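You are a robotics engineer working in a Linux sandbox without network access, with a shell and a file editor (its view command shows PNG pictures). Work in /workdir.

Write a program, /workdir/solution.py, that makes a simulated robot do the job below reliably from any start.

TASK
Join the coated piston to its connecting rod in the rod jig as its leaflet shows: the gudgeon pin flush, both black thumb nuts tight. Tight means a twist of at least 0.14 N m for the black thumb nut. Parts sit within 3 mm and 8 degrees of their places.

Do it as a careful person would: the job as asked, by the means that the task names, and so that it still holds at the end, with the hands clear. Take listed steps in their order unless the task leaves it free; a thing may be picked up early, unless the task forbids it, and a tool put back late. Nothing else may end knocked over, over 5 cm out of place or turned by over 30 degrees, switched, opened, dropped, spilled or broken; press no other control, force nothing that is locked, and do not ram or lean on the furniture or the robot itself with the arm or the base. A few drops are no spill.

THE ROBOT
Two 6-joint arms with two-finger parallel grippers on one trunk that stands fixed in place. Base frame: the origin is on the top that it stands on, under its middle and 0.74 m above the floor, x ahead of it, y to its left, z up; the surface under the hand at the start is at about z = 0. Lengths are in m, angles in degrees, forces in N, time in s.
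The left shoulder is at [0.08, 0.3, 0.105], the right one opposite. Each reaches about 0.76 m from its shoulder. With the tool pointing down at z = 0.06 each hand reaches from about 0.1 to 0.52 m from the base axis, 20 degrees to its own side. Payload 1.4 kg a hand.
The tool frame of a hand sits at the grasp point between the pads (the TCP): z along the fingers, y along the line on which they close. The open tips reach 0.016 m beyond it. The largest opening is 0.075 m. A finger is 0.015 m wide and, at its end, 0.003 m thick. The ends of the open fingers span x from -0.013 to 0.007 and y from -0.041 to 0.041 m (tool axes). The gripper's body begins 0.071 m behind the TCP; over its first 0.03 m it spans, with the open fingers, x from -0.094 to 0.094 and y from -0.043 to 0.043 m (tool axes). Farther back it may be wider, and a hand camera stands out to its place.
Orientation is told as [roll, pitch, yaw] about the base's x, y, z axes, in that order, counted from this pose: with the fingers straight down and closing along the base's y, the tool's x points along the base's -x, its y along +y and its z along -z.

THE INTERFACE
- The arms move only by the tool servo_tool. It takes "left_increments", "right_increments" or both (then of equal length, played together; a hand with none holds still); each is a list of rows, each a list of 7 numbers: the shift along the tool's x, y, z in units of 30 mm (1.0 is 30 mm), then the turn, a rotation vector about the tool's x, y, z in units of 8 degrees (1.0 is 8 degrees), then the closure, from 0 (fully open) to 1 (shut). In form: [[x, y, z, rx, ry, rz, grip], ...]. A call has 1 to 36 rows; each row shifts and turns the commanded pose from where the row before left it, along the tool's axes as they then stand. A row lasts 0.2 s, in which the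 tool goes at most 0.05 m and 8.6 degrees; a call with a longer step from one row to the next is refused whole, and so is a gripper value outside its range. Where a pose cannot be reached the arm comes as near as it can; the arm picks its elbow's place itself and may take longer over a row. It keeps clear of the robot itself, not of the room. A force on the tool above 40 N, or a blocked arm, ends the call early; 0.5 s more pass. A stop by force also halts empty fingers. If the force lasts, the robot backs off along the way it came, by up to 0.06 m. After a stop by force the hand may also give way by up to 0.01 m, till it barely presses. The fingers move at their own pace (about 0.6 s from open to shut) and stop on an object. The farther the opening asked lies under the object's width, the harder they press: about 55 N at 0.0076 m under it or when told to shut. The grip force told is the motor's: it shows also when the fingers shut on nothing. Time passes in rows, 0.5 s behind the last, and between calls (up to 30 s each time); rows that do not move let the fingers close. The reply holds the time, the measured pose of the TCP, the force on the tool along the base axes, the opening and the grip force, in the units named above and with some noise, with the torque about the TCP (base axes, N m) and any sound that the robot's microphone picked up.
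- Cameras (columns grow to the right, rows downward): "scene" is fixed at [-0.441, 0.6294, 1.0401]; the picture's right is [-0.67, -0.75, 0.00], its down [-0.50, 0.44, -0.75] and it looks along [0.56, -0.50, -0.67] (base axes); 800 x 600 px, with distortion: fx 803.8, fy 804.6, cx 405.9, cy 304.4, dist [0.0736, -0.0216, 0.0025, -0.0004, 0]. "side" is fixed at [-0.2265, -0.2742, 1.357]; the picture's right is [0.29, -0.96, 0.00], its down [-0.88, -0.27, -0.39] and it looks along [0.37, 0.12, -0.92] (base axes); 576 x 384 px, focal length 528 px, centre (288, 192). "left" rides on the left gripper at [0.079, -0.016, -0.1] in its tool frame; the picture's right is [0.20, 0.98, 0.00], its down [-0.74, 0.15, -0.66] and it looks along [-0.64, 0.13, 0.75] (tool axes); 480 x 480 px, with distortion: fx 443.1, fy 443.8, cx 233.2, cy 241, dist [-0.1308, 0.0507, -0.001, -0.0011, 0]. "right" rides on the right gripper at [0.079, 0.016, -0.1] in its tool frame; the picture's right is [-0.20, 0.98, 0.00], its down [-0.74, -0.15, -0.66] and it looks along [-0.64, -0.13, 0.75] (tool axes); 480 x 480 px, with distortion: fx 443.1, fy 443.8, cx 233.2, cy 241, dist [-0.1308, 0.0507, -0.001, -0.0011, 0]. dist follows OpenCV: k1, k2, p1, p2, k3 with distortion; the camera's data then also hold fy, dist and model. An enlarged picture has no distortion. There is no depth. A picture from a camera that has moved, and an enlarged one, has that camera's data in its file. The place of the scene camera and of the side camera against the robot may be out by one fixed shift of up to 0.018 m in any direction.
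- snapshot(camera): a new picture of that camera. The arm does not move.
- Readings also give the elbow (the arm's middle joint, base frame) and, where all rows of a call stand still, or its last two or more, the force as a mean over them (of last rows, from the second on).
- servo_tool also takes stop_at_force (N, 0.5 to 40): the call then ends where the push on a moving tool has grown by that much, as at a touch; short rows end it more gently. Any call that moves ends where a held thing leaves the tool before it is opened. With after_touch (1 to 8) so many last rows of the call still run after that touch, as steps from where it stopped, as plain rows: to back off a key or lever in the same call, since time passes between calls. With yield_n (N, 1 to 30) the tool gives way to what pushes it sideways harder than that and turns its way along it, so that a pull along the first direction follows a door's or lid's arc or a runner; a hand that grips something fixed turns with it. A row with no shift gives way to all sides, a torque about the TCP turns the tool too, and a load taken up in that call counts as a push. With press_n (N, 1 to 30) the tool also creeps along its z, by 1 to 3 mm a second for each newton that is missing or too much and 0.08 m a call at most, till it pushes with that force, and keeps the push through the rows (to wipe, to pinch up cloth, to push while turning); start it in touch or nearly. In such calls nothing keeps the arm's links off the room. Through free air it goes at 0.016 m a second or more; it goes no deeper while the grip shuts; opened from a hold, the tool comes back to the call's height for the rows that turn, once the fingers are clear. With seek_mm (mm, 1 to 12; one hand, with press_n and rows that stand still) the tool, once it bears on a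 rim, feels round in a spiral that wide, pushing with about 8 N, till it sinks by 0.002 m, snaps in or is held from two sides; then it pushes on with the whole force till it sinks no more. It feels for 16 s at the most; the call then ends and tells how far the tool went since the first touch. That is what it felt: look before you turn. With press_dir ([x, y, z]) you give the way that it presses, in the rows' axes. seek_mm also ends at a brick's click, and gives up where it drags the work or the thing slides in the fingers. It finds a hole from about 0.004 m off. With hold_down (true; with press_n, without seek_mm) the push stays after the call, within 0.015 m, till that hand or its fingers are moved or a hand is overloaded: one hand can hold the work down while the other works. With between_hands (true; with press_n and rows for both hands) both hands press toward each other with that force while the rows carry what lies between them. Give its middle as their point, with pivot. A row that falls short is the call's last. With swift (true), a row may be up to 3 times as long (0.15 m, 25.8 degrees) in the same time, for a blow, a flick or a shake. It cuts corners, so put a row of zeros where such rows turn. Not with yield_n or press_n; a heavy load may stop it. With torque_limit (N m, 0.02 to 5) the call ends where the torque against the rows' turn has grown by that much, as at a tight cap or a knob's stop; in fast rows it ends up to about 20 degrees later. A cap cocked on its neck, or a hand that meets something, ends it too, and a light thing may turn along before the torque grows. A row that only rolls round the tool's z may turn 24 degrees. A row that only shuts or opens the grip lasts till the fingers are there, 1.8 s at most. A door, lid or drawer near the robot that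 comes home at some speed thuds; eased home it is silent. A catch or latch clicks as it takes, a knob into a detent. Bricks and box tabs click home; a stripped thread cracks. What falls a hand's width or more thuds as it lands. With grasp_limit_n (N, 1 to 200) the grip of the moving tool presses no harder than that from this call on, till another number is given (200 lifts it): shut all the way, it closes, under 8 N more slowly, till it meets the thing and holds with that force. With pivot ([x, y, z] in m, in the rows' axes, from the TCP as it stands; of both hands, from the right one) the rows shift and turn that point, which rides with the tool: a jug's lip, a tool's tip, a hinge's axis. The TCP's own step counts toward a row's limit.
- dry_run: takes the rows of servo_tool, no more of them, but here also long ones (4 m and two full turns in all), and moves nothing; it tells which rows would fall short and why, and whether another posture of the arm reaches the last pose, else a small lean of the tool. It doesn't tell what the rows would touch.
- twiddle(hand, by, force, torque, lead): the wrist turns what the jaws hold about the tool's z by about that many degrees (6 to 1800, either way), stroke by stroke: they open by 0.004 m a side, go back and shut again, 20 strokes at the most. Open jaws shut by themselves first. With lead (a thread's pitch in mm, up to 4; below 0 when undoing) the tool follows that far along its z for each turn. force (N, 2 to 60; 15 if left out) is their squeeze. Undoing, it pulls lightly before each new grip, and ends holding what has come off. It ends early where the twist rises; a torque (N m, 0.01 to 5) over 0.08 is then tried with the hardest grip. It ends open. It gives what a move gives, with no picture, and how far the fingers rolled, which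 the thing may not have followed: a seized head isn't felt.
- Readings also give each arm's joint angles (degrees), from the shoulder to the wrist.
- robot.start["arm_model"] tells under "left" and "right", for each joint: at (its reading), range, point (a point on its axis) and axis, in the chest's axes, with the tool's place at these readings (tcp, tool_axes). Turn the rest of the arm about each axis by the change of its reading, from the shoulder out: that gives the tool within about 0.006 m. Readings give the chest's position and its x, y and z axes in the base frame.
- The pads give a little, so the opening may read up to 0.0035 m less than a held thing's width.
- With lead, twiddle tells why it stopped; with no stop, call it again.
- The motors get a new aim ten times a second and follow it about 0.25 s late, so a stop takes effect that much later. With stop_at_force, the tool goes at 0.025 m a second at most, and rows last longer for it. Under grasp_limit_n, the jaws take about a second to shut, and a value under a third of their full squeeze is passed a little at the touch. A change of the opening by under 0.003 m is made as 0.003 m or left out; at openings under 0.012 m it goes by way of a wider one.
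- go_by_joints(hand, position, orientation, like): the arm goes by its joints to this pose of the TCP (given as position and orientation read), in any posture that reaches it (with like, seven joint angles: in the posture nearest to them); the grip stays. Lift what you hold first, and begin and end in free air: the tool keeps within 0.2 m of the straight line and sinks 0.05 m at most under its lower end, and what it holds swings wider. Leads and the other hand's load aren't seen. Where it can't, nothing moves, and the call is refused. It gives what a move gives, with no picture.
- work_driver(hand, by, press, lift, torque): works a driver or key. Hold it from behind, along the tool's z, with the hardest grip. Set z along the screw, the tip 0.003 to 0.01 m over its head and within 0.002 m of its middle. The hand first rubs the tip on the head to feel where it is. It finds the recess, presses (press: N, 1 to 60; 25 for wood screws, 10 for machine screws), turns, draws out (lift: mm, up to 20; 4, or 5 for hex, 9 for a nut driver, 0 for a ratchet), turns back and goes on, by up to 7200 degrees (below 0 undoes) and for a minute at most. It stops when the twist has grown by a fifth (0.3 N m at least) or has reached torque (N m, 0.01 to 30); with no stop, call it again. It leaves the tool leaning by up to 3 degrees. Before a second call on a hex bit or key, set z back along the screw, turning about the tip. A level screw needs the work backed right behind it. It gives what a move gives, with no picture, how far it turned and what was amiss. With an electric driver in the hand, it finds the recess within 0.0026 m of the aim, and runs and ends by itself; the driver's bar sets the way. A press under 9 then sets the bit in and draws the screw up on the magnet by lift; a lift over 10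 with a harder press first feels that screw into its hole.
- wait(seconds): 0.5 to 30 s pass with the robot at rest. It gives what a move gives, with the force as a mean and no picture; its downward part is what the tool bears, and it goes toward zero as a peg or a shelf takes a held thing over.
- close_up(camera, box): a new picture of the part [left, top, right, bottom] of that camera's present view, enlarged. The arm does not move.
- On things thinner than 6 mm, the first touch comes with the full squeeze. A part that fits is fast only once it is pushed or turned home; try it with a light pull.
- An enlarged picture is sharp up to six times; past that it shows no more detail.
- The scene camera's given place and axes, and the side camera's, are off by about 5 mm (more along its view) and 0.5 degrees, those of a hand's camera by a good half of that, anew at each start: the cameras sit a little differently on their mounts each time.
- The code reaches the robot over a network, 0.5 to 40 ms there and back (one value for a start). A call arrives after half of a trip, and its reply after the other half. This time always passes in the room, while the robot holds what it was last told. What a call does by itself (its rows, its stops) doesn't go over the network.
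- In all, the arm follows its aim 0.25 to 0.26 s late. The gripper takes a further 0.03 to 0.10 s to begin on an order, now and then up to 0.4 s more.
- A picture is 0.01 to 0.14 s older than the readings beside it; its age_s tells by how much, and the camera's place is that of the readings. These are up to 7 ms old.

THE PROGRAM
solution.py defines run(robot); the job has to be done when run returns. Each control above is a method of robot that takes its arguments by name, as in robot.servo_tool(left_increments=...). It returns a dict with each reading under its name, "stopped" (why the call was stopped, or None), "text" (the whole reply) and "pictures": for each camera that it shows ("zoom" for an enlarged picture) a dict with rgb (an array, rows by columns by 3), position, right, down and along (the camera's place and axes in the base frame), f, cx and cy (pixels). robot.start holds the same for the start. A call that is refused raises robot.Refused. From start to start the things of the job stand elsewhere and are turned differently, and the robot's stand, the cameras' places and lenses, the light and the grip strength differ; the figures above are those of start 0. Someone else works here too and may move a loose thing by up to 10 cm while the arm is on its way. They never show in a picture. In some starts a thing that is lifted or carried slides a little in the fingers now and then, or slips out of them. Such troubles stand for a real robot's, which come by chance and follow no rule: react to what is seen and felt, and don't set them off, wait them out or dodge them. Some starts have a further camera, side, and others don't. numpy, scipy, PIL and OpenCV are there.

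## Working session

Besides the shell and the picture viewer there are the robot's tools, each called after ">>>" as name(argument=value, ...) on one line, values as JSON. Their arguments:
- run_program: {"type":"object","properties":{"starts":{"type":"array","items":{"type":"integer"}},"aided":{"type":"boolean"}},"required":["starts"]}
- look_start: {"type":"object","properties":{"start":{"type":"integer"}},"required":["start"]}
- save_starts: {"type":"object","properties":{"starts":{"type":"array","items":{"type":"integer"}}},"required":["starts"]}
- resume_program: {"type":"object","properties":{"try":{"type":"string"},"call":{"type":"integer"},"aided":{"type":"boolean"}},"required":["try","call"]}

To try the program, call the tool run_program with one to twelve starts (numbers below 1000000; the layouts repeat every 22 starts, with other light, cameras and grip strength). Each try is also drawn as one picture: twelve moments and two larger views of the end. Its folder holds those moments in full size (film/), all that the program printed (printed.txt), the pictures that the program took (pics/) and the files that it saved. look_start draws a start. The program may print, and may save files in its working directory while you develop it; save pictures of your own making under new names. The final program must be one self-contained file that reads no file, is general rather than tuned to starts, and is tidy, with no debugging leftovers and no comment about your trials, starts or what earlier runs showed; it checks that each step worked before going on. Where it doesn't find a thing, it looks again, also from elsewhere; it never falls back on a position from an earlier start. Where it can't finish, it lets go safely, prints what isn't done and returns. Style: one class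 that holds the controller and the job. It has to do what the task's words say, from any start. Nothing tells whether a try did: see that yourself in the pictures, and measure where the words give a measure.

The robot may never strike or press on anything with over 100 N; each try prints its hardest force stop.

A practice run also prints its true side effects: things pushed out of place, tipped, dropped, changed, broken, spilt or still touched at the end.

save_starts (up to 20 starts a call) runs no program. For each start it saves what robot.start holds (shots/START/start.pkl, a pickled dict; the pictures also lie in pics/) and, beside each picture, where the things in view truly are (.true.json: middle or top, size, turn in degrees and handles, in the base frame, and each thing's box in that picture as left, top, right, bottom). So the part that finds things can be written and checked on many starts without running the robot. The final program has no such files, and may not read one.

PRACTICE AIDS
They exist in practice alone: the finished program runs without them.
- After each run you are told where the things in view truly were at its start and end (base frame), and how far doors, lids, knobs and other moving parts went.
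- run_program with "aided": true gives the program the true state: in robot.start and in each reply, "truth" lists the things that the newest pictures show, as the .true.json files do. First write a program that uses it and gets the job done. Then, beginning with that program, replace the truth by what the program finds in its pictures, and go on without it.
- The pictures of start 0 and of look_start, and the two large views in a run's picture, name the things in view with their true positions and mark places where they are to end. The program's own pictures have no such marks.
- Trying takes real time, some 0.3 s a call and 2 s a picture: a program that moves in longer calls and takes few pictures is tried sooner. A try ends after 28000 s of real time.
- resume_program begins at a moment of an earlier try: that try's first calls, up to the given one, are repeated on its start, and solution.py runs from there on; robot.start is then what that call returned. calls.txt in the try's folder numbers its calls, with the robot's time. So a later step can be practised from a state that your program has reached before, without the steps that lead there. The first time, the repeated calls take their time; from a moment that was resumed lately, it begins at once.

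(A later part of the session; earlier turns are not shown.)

>>> run_program(starts=[15,17,18,4,7,14,0,2,9,11,12,16])

```text
start 15: the program ran to its end; ended at 2348 s after 1606 calls; force stops 0; side effects: none; picture: runs/029_start15/film.png
truly, at the start (base frame, m): 
truly, at the end (base frame, m): crown guard middle [0.345, -0.21, 0.016], turned -153.0 degrees; coated piston middle [0.345, -0.21, 0.034], turned 0.0 degrees; connecting rod middle [0.345, -0.21, 0.086], turned -180.0 degrees; gudgeon pin middle [0.345, -0.21, 0.04], turned -180.0 degrees; bearing shell middle [0.346, -0.21, 0.103], turned 0.0 degrees; shell keeper middle [0.346, -0.21, 0.112], turned -180.0 degrees; bearing shell middle [0.346, -0.21, 0.123], turned -180.0 degrees; rod cap middle [0.346, -0.21, 0.125], turned -180.0 degrees; black thumb nut middle [0.374, -0.21, 0.139], turned 164.0 degrees; black thumb nut middle [0.318, -0.21, 0.14], turned -137.0 degrees; wide bright piston middle [0.245, 0.28, 0.023], turned -65.0 degrees; narrow bright piston middle [0.327, 0.28, 0.02], turned -130.0 degrees; wide bright piston middle [0.327, 0.185, 0.023], turned 10.0 degrees; narrow bright piston middle [0.245, 0.185, 0.02], turned -20.0 degrees; ribbed parts rest middle [0.265, -0.41, 0.005], turned -90.0 degrees; marking pallet middle [0.345, 0.46, 0.045], turned -90.0 degrees
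The piston is on its rod: the pin is flush and both nuts are tight.
cpu 372

start 17: the program ran to its end; ended at 2571 s after 1666 calls; force stops 0; side effects: none; picture: runs/029_start17/film.png
truly, at the start (base frame, m): 
truly, at the end (base frame, m): crown guard middle [0.295, -0.061, 0.015], turned -117.0 degrees; coated piston middle [0.295, -0.06, 0.033], turned 179.0 degrees; connecting rod middle [0.295, -0.06, 0.086], turned -180.0 degrees; gudgeon pin middle [0.294, -0.06, 0.04], turned 0.0 degrees; bearing shell middle [0.296, -0.061, 0.103], turned 0.0 degrees; shell keeper middle [0.296, -0.061, 0.113], turned 0.0 degrees; bearing shell middle [0.296, -0.061, 0.123], turned 180.0 degrees; rod cap middle [0.296, -0.061, 0.125], turned 0.0 degrees; black thumb nut middle [0.324, -0.06, 0.139], turned 174.0 degrees; black thumb nut middle [0.268, -0.061, 0.14], turned -16.0 degrees; wide bright piston middle [0.277, 0.335, 0.023], turned 10.0 degrees; steel piston pin middle [0.346, -0.53, 0.167], turned 0.0 degrees; steel piston pin middle [0.272, -0.53, 0.167], turned 0.0 degrees; narrow bright piston middle [0.195, 0.335, 0.02], turned -20.0 degrees; narrow bright piston middle [0.277, 0.43, 0.02], turned -130.0 degrees; ribbed parts rest middle [0.215, -0.26, 0.005], turned -90.0 degrees
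At the piston: the piston is not in the hand.
At the piston: the piston is not where it was.
The piston is on its rod: the pin is flush and both nuts are tight.
cpu 452

start 18: the program ran to its end; ended at 2253 s after 1487 calls; force stops 0; side effects: none; picture: runs/029_start18/film.png
truly, at the start (base frame, m): 
truly, at the end (base frame, m): crown guard middle [0.345, -0.21, 0.016], turned 112.0 degrees; coated piston middle [0.345, -0.21, 0.034], turned 179.0 degrees; connecting rod middle [0.345, -0.21, 0.086], turned -180.0 degrees; gudgeon pin middle [0.345, -0.211, 0.04], turned 179.0 degrees; bearing shell middle [0.346, -0.21, 0.103], turned 0.0 degrees; shell keeper middle [0.346, -0.21, 0.112], turned -180.0 degrees; bearing shell middle [0.346, -0.21, 0.123], turned -180.0 degrees; rod cap middle [0.345, -0.21, 0.125], turned 0.0 degrees; black thumb nut middle [0.374, -0.21, 0.139], turned -125.0 degrees; black thumb nut middle [0.318, -0.21, 0.14], turned 142.0 degrees; wide bright piston middle [0.245, 0.28, 0.023], turned -65.0 degrees; narrow bright piston middle [0.327, 0.28, 0.02], turned -130.0 degrees; wide bright piston middle [0.327, 0.185, 0.023], turned 10.0 degrees; narrow bright piston middle [0.245, 0.185, 0.02], turned -20.0 degrees; ribbed parts rest middle [0.265, -0.41, 0.005], turned -90.0 degrees; marking pallet middle [0.345, 0.46, 0.045], turned -90.0 degrees
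The piston is on its rod: the pin is flush and both nuts are tight.
cpu 381

start 4: the program ran to its end; ended at 2620 s after 1648 calls; force stops 0; side effects: none; picture: runs/029_start4/film.png
truly, at the start (base frame, m): 
truly, at the end (base frame, m): crown guard middle [0.295, -0.06, 0.016], turned 172.0 degrees; coated piston middle [0.295, -0.06, 0.034], turned -1.0 degrees; connecting rod middle [0.296, -0.06, 0.086], turned 179.0 degrees; gudgeon pin middle [0.295, -0.06, 0.04], turned -1.0 degrees; bearing shell middle [0.296, -0.06, 0.103], turned -1.0 degrees; shell keeper middle [0.296, -0.06, 0.112], turned -1.0 degrees; bearing shell middle [0.296, -0.06, 0.123], turned 179.0 degrees; rod cap middle [0.295, -0.06, 0.125], turned -1.0 degrees; black thumb nut middle [0.324, -0.06, 0.139], turned 140.0 degrees; black thumb nut middle [0.268, -0.06, 0.14], turned 179.0 degrees; wide bright piston middle [0.277, 0.335, 0.023], turned 10.0 degrees; steel piston pin middle [0.272, -0.53, 0.167], turned 0.0 degrees; steel piston pin middle [0.346, -0.53, 0.167], turned 0.0 degrees; narrow bright piston middle [0.277, 0.43, 0.02], turned -130.0 degrees; ribbed parts rest middle [0.215, -0.26, 0.005], turned -90.0 degrees; grey pin tray middle [0.29, -0.55, 0.143], turned 0.0 degrees
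At the cup: the cup is not where it was.
At the cup: the right hand found no way.
At the gudgeon pin: the gudgeon pin has jammed.
The piston is on its rod: the pin is flush and both nuts are tight.
cpu 627

start 7: the program ran to its end; ended at 1961 s after 1212 calls; force stops 0; side effects: none; picture: runs/029_start7/film.png
truly, at the start (base frame, m): 
truly, at the end (base frame, m): crown guard middle [0.295, -0.06, 0.016], turned -22.0 degrees; coated piston middle [0.295, -0.06, 0.034], turned 0.0 degrees; connecting rod middle [0.296, -0.06, 0.086], turned 180.0 degrees; gudgeon pin middle [0.295, -0.061, 0.04], turned 180.0 degrees; bearing shell middle [0.296, -0.06, 0.103], turned 0.0 degrees; shell keeper middle [0.296, -0.06, 0.112], turned 180.0 degrees; bearing shell middle [0.295, -0.061, 0.123], turned 179.0 degrees; rod cap middle [0.295, -0.06, 0.125], turned 179.0 degrees; black thumb nut middle [0.324, -0.06, 0.14], turned 165.0 degrees; black thumb nut middle [0.268, -0.06, 0.14], turned 39.0 degrees; wide bright piston middle [0.277, 0.335, 0.023], turned 10.0 degrees; steel piston pin middle [0.346, -0.53, 0.167], turned 0.0 degrees; steel piston pin middle [0.272, -0.53, 0.167], turned 0.0 degrees; narrow bright piston middle [0.195, 0.335, 0.02], turned -20.0 degrees; ribbed parts rest middle [0.215, -0.26, 0.005], turned -90.0 degrees; narrow bright piston middle [0.277, 0.43, 0.02], turned -130.0 degrees
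The piston is on its rod: the pin is flush and both nuts are tight.
cpu 366

start 14: the program ran to its end; ended at 2575 s after 1614 calls; force stops 0; side effects: none; picture: runs/029_start14/film.png
truly, at the start (base frame, m): 
truly, at the end (base frame, m): crown guard middle [0.345, -0.11, 0.016], turned -130.0 degrees; coated piston middle [0.345, -0.11, 0.034], turned -1.0 degrees; connecting rod middle [0.346, -0.11, 0.086], turned -179.0 degrees; gudgeon pin middle [0.346, -0.11, 0.04], turned 179.0 degrees; bearing shell middle [0.345, -0.11, 0.103], turned -179.0 degrees; shell keeper middle [0.345, -0.111, 0.112], turned 1.0 degrees; bearing shell middle [0.346, -0.11, 0.123], turned -179.0 degrees; rod cap middle [0.345, -0.11, 0.125], turned 1.0 degrees; black thumb nut middle [0.317, -0.11, 0.14], turned -24.0 degrees; black thumb nut middle [0.373, -0.11, 0.14], turned -178.0 degrees; wide bright piston middle [0.327, 0.285, 0.023], turned 10.0 degrees; narrow bright piston middle [0.245, 0.285, 0.02], turned -20.0 degrees; narrow bright piston middle [0.327, 0.38, 0.02], turned -130.0 degrees; wide bright piston middle [0.245, 0.38, 0.023], turned -65.0 degrees; ribbed parts rest middle [0.265, -0.31, 0.005], turned -90.0 degrees; mask plate middle [0.457, 0.322, 0.013], turned -90.0 degrees
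At the piston: the piston is not where it was.
At the piston: the piston is not where it was.
At the piston: the piston is not in the hand.
The piston is on its rod: the pin is flush and both nuts are tight.
cpu 576

start 0: the program ran to its end; ended at 2495 s after 1668 calls; force stops 0; side effects: none; picture: runs/029_start0/film.png
truly, at the start (base frame, m): 
truly, at the end (base frame, m): crown guard middle [0.345, -0.111, 0.016], turned 97.0 degrees; coated piston middle [0.345, -0.11, 0.034], turned 180.0 degrees; connecting rod middle [0.345, -0.11, 0.086], turned -180.0 degrees; gudgeon pin middle [0.346, -0.11, 0.04], turned 179.0 degrees; bearing shell middle [0.344, -0.111, 0.103], turned -180.0 degrees; shell keeper middle [0.344, -0.111, 0.112], turned -180.0 degrees; bearing shell middle [0.344, -0.111, 0.123], turned 0.0 degrees; rod cap middle [0.343, -0.111, 0.125], turned -180.0 degrees; black thumb nut middle [0.372, -0.11, 0.14], turned 166.0 degrees; black thumb nut middle [0.316, -0.11, 0.139], turned 13.0 degrees; wide bright piston middle [0.327, 0.285, 0.023], turned 10.0 degrees; narrow bright piston middle [0.245, 0.285, 0.02], turned -20.0 degrees; narrow bright piston middle [0.327, 0.38, 0.02], turned -130.0 degrees; wide bright piston middle [0.245, 0.38, 0.023], turned -65.0 degrees; ribbed parts rest middle [0.269, -0.338, 0.005], turned -86.0 degrees; steel piston pin middle [0.322, -0.58, 0.167], turned 0.0 degrees
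At the journal: the spool is not where it was.
The piston is on its rod: the pin is flush and both nuts are tight.
cpu 410

start 2: the program ran to its end; ended at 2060 s after 1241 calls; force stops 0; side effects: none; picture: runs/029_start2/film.png
truly, at the start (base frame, m): 
truly, at the end (base frame, m): crown guard middle [0.345, -0.211, 0.016], turned 46.0 degrees; coated piston middle [0.345, -0.21, 0.034], turned -180.0 degrees; connecting rod middle [0.345, -0.21, 0.086], turned 180.0 degrees; gudgeon pin middle [0.345, -0.21, 0.04], turned -180.0 degrees; bearing shell middle [0.346, -0.21, 0.103], turned 0.0 degrees; shell keeper middle [0.346, -0.211, 0.112], turned 179.0 degrees; bearing shell middle [0.347, -0.212, 0.126], turned 177.0 degrees; rod cap middle [0.424, -0.366, 0.011], turned -127.0 degrees; black thumb nut middle [0.492, -0.36, 0.01], turned -21.0 degrees; black thumb nut middle [0.418, -0.286, 0.01], turned -68.0 degrees; wide bright piston middle [0.245, 0.28, 0.023], turned -65.0 degrees; narrow bright piston middle [0.327, 0.28, 0.02], turned -130.0 degrees; wide bright piston middle [0.327, 0.185, 0.023], turned 10.0 degrees; narrow bright piston middle [0.245, 0.185, 0.02], turned -20.0 degrees; ribbed parts rest middle [0.265, -0.41, 0.005], turned -90.0 degrees; marking pallet middle [0.345, 0.46, 0.045], turned -90.0 degrees
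At the rod: the rod is not in the hand.
At the upper shell: the shell is not in the hand.
At the upper shell: the shell is not in the hand.
At the upper shell: the hand was held up on its way to the shell.
At the upper shell: the hand was held up on its way to the shell.
At the upper shell: the hand was held up on its way to the shell.
At the upper shell: the hand was held up on its way to the shell.
At the upper shell: the shell is not in the hand.
At the upper shell: the shell is not in the hand.
At the upper shell: the shell is not in the hand.
Not done: upper shell, cap, near nut, far nut, gudgeon pin.
cpu 392

start 9: the program ran to its end; ended at 2467 s after 1680 calls; force stops 0; side effects: none; picture: runs/029_start9/film.png
truly, at the start (base frame, m): 
truly, at the end (base frame, m): crown guard middle [0.345, -0.11, 0.016], turned -68.0 degrees; coated piston middle [0.345, -0.11, 0.034], turned 180.0 degrees; connecting rod middle [0.346, -0.11, 0.086], turned -179.0 degrees; gudgeon pin middle [0.346, -0.11, 0.04], turned -180.0 degrees; bearing shell middle [0.346, -0.111, 0.103], turned -179.0 degrees; shell keeper middle [0.346, -0.111, 0.112], turned -179.0 degrees; bearing shell middle [0.346, -0.11, 0.123], turned -179.0 degrees; rod cap middle [0.345, -0.11, 0.125], turned 2.0 degrees; black thumb nut middle [0.318, -0.11, 0.14], turned 55.0 degrees; black thumb nut middle [0.374, -0.11, 0.14], turned 34.0 degrees; wide bright piston middle [0.327, 0.285, 0.023], turned 10.0 degrees; narrow bright piston middle [0.245, 0.285, 0.02], turned -20.0 degrees; wide bright piston middle [0.245, 0.38, 0.023], turned -65.0 degrees; narrow bright piston middle [0.327, 0.38, 0.02], turned -130.0 degrees; ribbed parts rest middle [0.265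, -0.31, 0.005], turned -90.0 degrees; steel piston pin middle [0.322, -0.58, 0.167], turned 0.0 degrees
The piston is on its rod: the pin is flush and both nuts are tight.
cpu 393

start 11: the program ran to its end; ended at 2924 s after 2176 calls; force stops 0; side effects: none; picture: runs/029_start11/film.png
truly, at the start (base frame, m): 
truly, at the end (base frame, m): crown guard middle [0.295, -0.06, 0.016], turned 105.0 degrees; coated piston middle [0.295, -0.06, 0.034], turned 180.0 degrees; connecting rod middle [0.295, -0.06, 0.086], turned -179.0 degrees; gudgeon pin middle [0.295, -0.06, 0.04], turned 0.0 degrees; bearing shell middle [0.295, -0.059, 0.103], turned 1.0 degrees; shell keeper middle [0.295, -0.06, 0.112], turned 1.0 degrees; bearing shell middle [0.295, -0.06, 0.123], turned -179.0 degrees; rod cap middle [0.295, -0.06, 0.125], turned -179.0 degrees; black thumb nut middle [0.267, -0.06, 0.14], turned -133.0 degrees; black thumb nut middle [0.323, -0.06, 0.14], turned 7.0 degrees; wide bright piston middle [0.277, 0.335, 0.023], turned 10.0 degrees; steel piston pin middle [0.272, -0.53, 0.167], turned 0.0 degrees; steel piston pin middle [0.346, -0.53, 0.167], turned 0.0 degrees; narrow bright piston middle [0.195, 0.335, 0.02], turned -20.0 degrees; ribbed parts rest middle [0.215, -0.26, 0.005], turned -90.0 degrees; narrow bright piston middle [0.277, 0.43, 0.02], turned -130.0 degrees
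At the gudgeon pin: the gudgeon pin has jammed.
The piston is on its rod: the pin is flush and both nuts are tight.
cpu 464

start 12: the program ran to its end; ended at 1902 s after 1029 calls; force stops 0; side effects: none; picture: runs/029_start12/film.png
truly, at the start (base frame, m): 
truly, at the end (base frame, m): crown guard middle [0.294, -0.16, 0.016], turned -27.0 degrees; coated piston middle [0.294, -0.16, 0.034], turned -178.0 degrees; connecting rod middle [0.295, -0.16, 0.086], turned -180.0 degrees; gudgeon pin middle [0.293, -0.16, 0.04], turned -178.0 degrees; bearing shell middle [0.193, -0.165, 0.01], turned -168.0 degrees; shell keeper middle [0.189, -0.114, 0.016], turned -162.0 degrees; bearing shell middle [0.204, -0.038, 0.01], turned 178.0 degrees; rod cap middle [0.373, -0.319, 0.011], turned 118.0 degrees; black thumb nut middle [0.345, -0.236, 0.01], turned 128.0 degrees; black thumb nut middle [0.385, -0.07, 0.01], turned 135.0 degrees; narrow bright piston middle [0.277, 0.33, 0.02], turned -130.0 degrees; wide bright piston middle [0.277, 0.235, 0.023], turned 10.0 degrees; wide bright piston middle [0.195, 0.33, 0.023], turned -65.0 degrees; narrow bright piston middle [0.195, 0.235, 0.02], turned -20.0 degrees; mask plate middle [0.407, 0.272, 0.013], turned -90.0 degrees; ribbed parts rest middle [0.215, -0.36, 0.005], turned -90.0 degrees
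At the cup: the hand was held up on its way to the cup.
At the cup: the hand was held up on its way to the cup.
At the lower shell: the shell is not in the hand.
At the lower shell: the hand was held up on its way to the shell.
At the lower shell: the hand was held up on its way to the shell.
At the lower shell: the hand was held up on its way to the shell.
At the lower shell: no way was found to take the lower shell.
At the lower shell: the shell is not in the hand.
At the lower shell: the hand was held up on its way to the shell.
At the lower shell: the shell is not in the hand.
At the lower shell: the shell is not in the hand.
Not done: lower shell, journal, upper shell, cap, near nut, far nut, gudgeon pin.
cpu 582

start 16: the program ran to its end; ended at 2464 s after 1651 calls; force stops 0; side effects: none; picture: runs/029_start16/film.png
truly, at the start (base frame, m): 
truly, at the end (base frame, m): crown guard middle [0.345, -0.21, 0.016], turned -38.0 degrees; coated piston middle [0.345, -0.21, 0.034], turned 0.0 degrees; connecting rod middle [0.346, -0.21, 0.086], turned 180.0 degrees; gudgeon pin middle [0.345, -0.211, 0.04], turned 0.0 degrees; bearing shell middle [0.346, -0.21, 0.103], turned 0.0 degrees; shell keeper middle [0.346, -0.21, 0.112], turned 180.0 degrees; bearing shell middle [0.346, -0.21, 0.123], turned 180.0 degrees; rod cap middle [0.345, -0.21, 0.125], turned 180.0 degrees; black thumb nut middle [0.318, -0.21, 0.14], turned 108.0 degrees; black thumb nut middle [0.374, -0.21, 0.139], turned 61.0 degrees; wide bright piston middle [0.245, 0.28, 0.023], turned -65.0 degrees; narrow bright piston middle [0.327, 0.28, 0.02], turned -130.0 degrees; wide bright piston middle [0.327, 0.185, 0.023], turned 10.0 degrees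; narrow bright piston middle [0.245, 0.185, 0.02], turned -20.0 degrees; ribbed parts rest middle [0.26, -0.421, 0.005], turned -93.0 degrees; marking pallet middle [0.345, 0.46, 0.045], turned -90.0 degrees
At the journal: the hand was held up on its way to the spool.
The piston is on its rod: the pin is flush and both nuts are tight.
cpu 437
```

```bash
cd /workdir && ls && wc -l src/*.py && cat ctx.sh
```

```text
__pycache__
ba.py
build.sh
cal10.pkl
camu.py
ctx.sh
dev0.py
dev1.py
dev2.py
dev3.py
dev4.py
dev5.py
dev6.py
dev7.py
dev8.py
dev_r.py
devlib.py
devtail.py
dv.py
e1.py
e11.py
e12.py
e13.py
e2.py
e3.py
e4.py
ed1.py
ed10.py
ed11.py
ed2.py
ed3.py
ed4.py
ed5.py
ed6.py
ed7.py
ed8.py
ed9.py
finger.pkl
jig.pkl
jigs.pkl
kin.py
mem.txt
mk.sh
mont.py
new_hands.txt
nuts.py
o1.txt
o2.txt
o43a.txt
o43b.txt
off.py
parts.pkl
parts2.pkl
parts_p.py
pics
play.pkl
plot.py
prof
pulserows.pkl
runs
shots
showp.py
solution.py
src
src_ctx10
src_ctx11
src_ctx2
src_ctx7
src_ctx8
src_ctx9
start0
sub.py
t1.py
t10.py
t11.py
t12.py
t13.py
t14.py
t15.py
t16.py
t17.py
t18.py
t19.py
t2.py
t20.py
t21.py
t22.py
t23.py
t24.py
t25.py
t26.py
t27.py
t28.py
t29.py
t3.py
t30.py
t31.py
t32.py
t33.py
t34.py
t35.py
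t36.py
t37.py
t38.py
t39.py
t4.py
t40.py
t41.py
t42.py
t43.py
t5.py
t50.py
t51.py
t52.py
t53.py
t54.py
t55.py
t56.py
t57.py
t58.py
t59.py
t6.py
t60.py
t61.py
t62.py
t63.py
t64.py
t65.py
t66.py
t67.py
t7.py
t70.py
t71.py
t72.py
t73.py
t74.py
t8.py
t80.py
t81.py
t82.py
t83.py
t84.py
t85.py
t86.py
t87.py
t88.py
t89.py
t9.py
t90.py
t91.py
view
which.txt
z13.pkl
   193 src/a_geom.py
   126 src/b_arm.py
    72 src/b_models.py
   245 src/b_things.py
   172 src/c_find.py
   209 src/c_vision.py
   294 src/f_move.py
   278 src/g_look.py
   137 src/h_parts.py
   698 src/i_hands.py
    29 src/j_job.py
     4 src/z_run.py
  2457 total
#!/bin/bash
# ctx.sh RUN START PATTERN NTH BEFORE AFTER
f=runs/$(printf %03d $1)_start$2/log.txt
n=$(grep -n -E "$3" $f | sed -n "${4}p" | cut -d: -f1)
sed -n "$((n-$5)),$((n+$6))p" $f | grep -v "^     " | sed -E "s/ (${DROP:-cup|xxx}) [0-9]+\/[0-9]+ [0-9.]+//g" | cut -c1-${W:-170}
```

```bash
cd /workdir && for s in 2 12; do echo == $s; grep -E "STEP|TROUBLE|PICK|REGROUP|STOPPED" runs/029_start$s/log.txt | cut -c1-200 | head -70; done
```

```text
== 2
PICK cup cup right 16.9 at [ 461.55 -167.45    0.03] tilts [14, 15] tcp [-2.67  0.   21.95] z [ 0.26  0.   -0.97] x [-0.97  0.   -0.26] way [0. 0. 1.] cpu 33
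STEP cup True t 246.8 
PICK piston piston right 20.5 at [247.94 -44.36   0.15] tilts [20, 20] tcp [-4.07  1.34 44.61] z [ 0.32 -0.11 -0.94] x [-0.89  0.29 -0.34] way [0. 0. 1.] cpu 43
STEP piston True t 351.9 
PICK rod RELAY right 18.0 at [380.94 -14.76   8.87] tilts [4, 4] tcp [ 0.   10.   26.11] z [ 0.   -1.    0.09] x [ 0.   -0.09 -1.  ] way None cpu 65
PICK rod rod left 18.1 at [211.07 -30.62   7.71] tilts [1, 90] tcp [ 0.  10.3 88. ] z [ 0. -1.  0.] x [ 0. -0. -1.] way [0. 0. 1.] cpu 67
  STOPPED left stopped in row 7 (left hand): the held thing left the tool; the commanded pose is now the measured one []
TROUBLE the rod is not in the hand
REGROUP rod
PICK rod rod left 15.3 at [240.01 -64.89   7.75] tilts [5, 94] tcp [ 0.   10.   87.11] z [ 0.   -1.    0.09] x [ 0.   -0.09 -1.  ] way [0. 0. 1.] cpu 76
STEP rod True t 660.8 
PICK pin gudgeon pin right 18.3 at [ 275.53 -222.16   16.93] tilts [22, 20] tcp [ -0.  -18.7  10.7] z [-0.    0.34 -0.94] x [0.   0.94 0.34] way [-0. -1. -0.] cpu 136
STEP gudgeon pin True t 1041.9 
PICK shell lower shell right 18.9 at [ 449.26 -507.13   19.57] tilts [9, 10] tcp [-19.2    0.    -3.29] z [ 0.17 -0.   -0.98] x [-0.98  0.   -0.17] way [0. 0. 1.] cpu 228
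STEP lower shell True t 1141.1 
PICK spool journal right 21.9 at [ 232.75 -120.74   16.08] tilts [0, 10] tcp [-3.7   0.    3.71] z [ 0.17  0.   -0.98] x [-0.98  0.   -0.17] way [0. 0. 1.] cpu 244
STEP journal True t 1229.8 
PICK shell upper shell right 11.6 at [ 345.21 -343.28    0.1 ] tilts [5, 5] tcp [  1.03   0.   -29.76] z [-0.09  0.    1.  ] x [1.   0.   0.09] way [0. 0. 1.] cpu 261
  STOPPED right stopped in row 29 (right hand): the held thing left the tool; the commanded pose is now the measured one []
TROUBLE the shell is not in the hand
REGROUP upper shell
PICK shell RELAY right 17.6 at [ 339.61 -219.69  116.36] tilts [49, 47] tcp [  7.28   0.   -25.28] z [-0.71  0.    0.71] x [0.71 0.   0.71] way None cpu 291
TROUBLE the shell is not in the hand
REGROUP upper shell
PICK shell RELAY right 19.0 at [ 340.06 -218.86  116.81] tilts [34, 32] tcp [  7.75   0.   -25.42] z [-0.5   0.    0.87] x [0.87 0.   0.5 ] way None cpu 300
TROUBLE the hand was held up on its way to the shell
REGROUP upper shell
PICK shell RELAY right 17.7 at [ 340.82 -218.8   117.18] tilts [30, 27] tcp [  6.23   0.   -24.25] z [-0.42  0.    0.91] x [0.91 0.   0.42] way None cpu 314
TROUBLE the hand was held up on its way to the shell
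REGROUP upper shell
PICK shell RELAY right 18.6 at [ 339.9  -218.66  117.56] tilts [23, 20] tcp [  4.01   0.   -21.38] z [-0.26  0.    0.97] x [0.97 0.   0.26] way None cpu 328
TROUBLE the hand was held up on its way to the shell
REGROUP upper shell
PICK shell RELAY right 17.6 at [ 340.57 -218.08  117.65] tilts [24, 19] tcp [  4.01   0.   -21.38] z [-0.26  0.    0.97] x [0.97 0.   0.26] way None cpu 343
TROUBLE the hand was held up on its way to the shell
REGROUP upper shell
PICK shell RELAY right 17.1 at [ 340.15 -219.17  117.77] tilts [47, 47] tcp [ -7.99   0.   -21.75] z [ 0.71 -0.    0.71] x [-0.71  0.    0.71] way None cpu 360
TROUBLE the shell is not in the hand
REGROUP upper shell
PICK shell RELAY right 15.1 at [ 341.38 -219.62  117.1 ] tilts [23, 19] tcp [ -5.05   0.   -25.24] z [ 0.26 -0.    0.97] x [-0.97  0.    0.26] way None cpu 376
TROUBLE the shell is not in the hand
REGROUP upper shell
PICK shell RELAY right 16.0 at [ 342.24 -219.56  115.34] tilts [44, 43] tcp [ -7.99   0.   -21.75] z [ 0.71 -0.    0.71] x [-0.71  0.    0.71] way None cpu 391
TROUBLE the shell is not in the hand
STEP upper shell False t 2049.6 
== 12
PICK cup cup right 16.9 at [  87.95 -134.65    0.06] tilts [14, 15] tcp [-2.67  0.   21.95] z [ 0.26  0.   -0.97] x [-0.97  0.   -0.26] way [0. 0. 1.] cpu 33
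  STOPPED right None ['right hand out of reach, approached as far as the arm can']
  STOPPED right None ['right hand out of reach, approached as far as the arm can']
  STOPPED right None ['right hand out of reach, approached as far as the arm can']
TROUBLE the hand was held up on its way to the cup
REGROUP cup
PICK cup cup right 15.9 at [  87.81 -134.29    0.06] tilts [14, 15] tcp [-2.67  0.   21.95] z [ 0.26  0.   -0.97] x [-0.97  0.   -0.26] way [0. 0. 1.] cpu 47
  STOPPED right None ['right hand out of reach, approached as far as the arm can']
  STOPPED right None ['right hand out of reach, approached as far as the arm can']
  STOPPED right None ['right hand out of reach, approached as far as the arm can']
TROUBLE the hand was held up on its way to the cup
REGROUP cup
PICK cup cup right 14.9 at [  88.13 -134.51    0.04] tilts [14, 15] tcp [-2.67  0.   21.95] z [ 0.26  0.   -0.97] x [-0.97  0.   -0.26] way [0. 0. 1.] cpu 61
STEP cup True t 346.7 
PICK piston piston right 20.4 at [138.79  81.1    1.02] tilts [21, 20] tcp [-4.07  1.34 44.61] z [ 0.32 -0.11 -0.94] x [-0.89  0.29 -0.34] way [0. 0. 1.] cpu 74
STEP piston True t 454.6 
PICK rod rod left 16.0 at [331.98  24.85   7.75] tilts [5, 94] tcp [ 0.   10.26 90.1 ] z [ 0.   -1.    0.09] x [ 0.   -0.09 -1.  ] way [0. 0. 1.] cpu 92
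STEP rod True t 596.0 
PICK pin gudgeon pin right 17.4 at [ 421.85 -220.3     8.7 ] tilts [4, 40] tcp [-6.6  17.1   7.86] z [ 0.64  0.09 -0.76] x [ 0.06 -1.   -0.07] way [0. 1. 0.] cpu 143
STEP gudgeon pin True t 809.5 
PICK shell lower shell right 19.1 at [ 219.07 -182.83   21.55] tilts [21, 28] tcp [-22.25   0.    -1.31] z [ 0.5  -0.   -0.87] x [-0.87  0.   -0.5 ] way [0. 0. 1.] cpu 195
TROUBLE the shell is not in the hand
REGROUP lower shell
PICK shell RELAY right 3.2 at [ 287.46 -301.47    0.21] tilts [25, 51] tcp [  0.    12.3  -16.32] z [ 0.   -0.42  0.91] x [ 0.   -0.91 -0.42] way None cpu 238
TROUBLE the hand was held up on its way to the shell
REGROUP lower shell
PICK shell RELAY right 2.3 at [ 287.85 -302.28    0.08] tilts [25, 51] tcp [  0.    12.3  -16.32] z [ 0.   -0.42  0.91] x [ 0.   -0.91 -0.42] way None cpu 275
TROUBLE the hand was held up on its way to the shell
REGROUP lower shell
PICK shell RELAY right 1.3 at [ 288.54 -300.67    0.06] tilts [25, 51] tcp [  0.    12.3  -16.32] z [ 0.   -0.42  0.91] x [ 0.   -0.91 -0.42] way None cpu 307
TROUBLE the hand was held up on its way to the shell
REGROUP lower shell
PICK shell RELAY right 22.0 at [ 287.81 -300.85    0.58] tilts [1, 1] tcp [-12.    0.  -19.3] z [ 0. -0.  1.] x [-1.  0.  0.] way None cpu 343
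PICK shell RELAY right 22.0 at [309.14 -20.08   0.12] tilts [1, 1] tcp [ 12.    0.  -19.3] z [-0.  0.  1.] x [1. 0. 0.] way None cpu 369
PICK shell RELAY left 22.0 at [169.9  -22.49   0.09] tilts [0, 0] tcp [  3.    0.  -22.3] z [-0.  0.  1.] x [1. 0. 0.] way None cpu 395
PICK shell RELAY left 22.0 at [240.58  14.69  -0.01] tilts [0, 0] tcp [  3.    0.  -22.3] z [-0.  0.  1.] x [1. 0. 0.] way None cpu 420
TROUBLE no way was found to take the lower shell
REGROUP lower shell
PICK shell RELAY left 7.7 at [275.7   13.87   0.04] tilts [30, 46] tcp [  0.    13.45 -16.02] z [ 0.   -0.5   0.87] x [ 0.   -0.87 -0.5 ] way None cpu 441
TROUBLE the shell is not in the hand
REGROUP lower shell
PICK shell RELAY right 7.7 at [242.12 -37.95   0.02] tilts [29, 46] tcp [  0.    13.45 -16.02] z [ 0.   -0.5   0.87] x [ 0.   -0.87 -0.5 ] way None cpu 461
TROUBLE the hand was held up on its way to the shell
REGROUP lower shell
PICK shell RELAY right 21.9 at [241.04 -42.44   7.43] tilts [2, 6] tcp [  4.29   0.   -21.01] z [-0.34  0.    0.94] x [0.94 0.   0.34] way None cpu 493
PICK shell RELAY left 22.0 at [312.63 -21.33   0.13] tilts [0, 0] tcp [ 12.    0.  -19.3] z [-0.  0.  1.] x [1. 0. 0.] way None cpu 517
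PICK shell RELAY right 6.7 at [240.85 -19.99  -0.05] tilts [29, 46] tcp [  0.    13.45 -16.02] z [ 0.   -0.5   0.87] x [ 0.   -0.87 -0.5 ] way None cpu 547
TROUBLE the shell is not in the hand
REGROUP lower shell
PICK shell RELAY left 7.7 at [220.2  -15.7    0.23] tilts [29, 46] tcp [  0.    13.45 -16.02] z [ 0.   -0.5   0.87] x [ 0.   -0.87 -0.5 ] way None cpu 581
TROUBLE the shell is not in the hand
STEP lower shell False t 1891.0 
```

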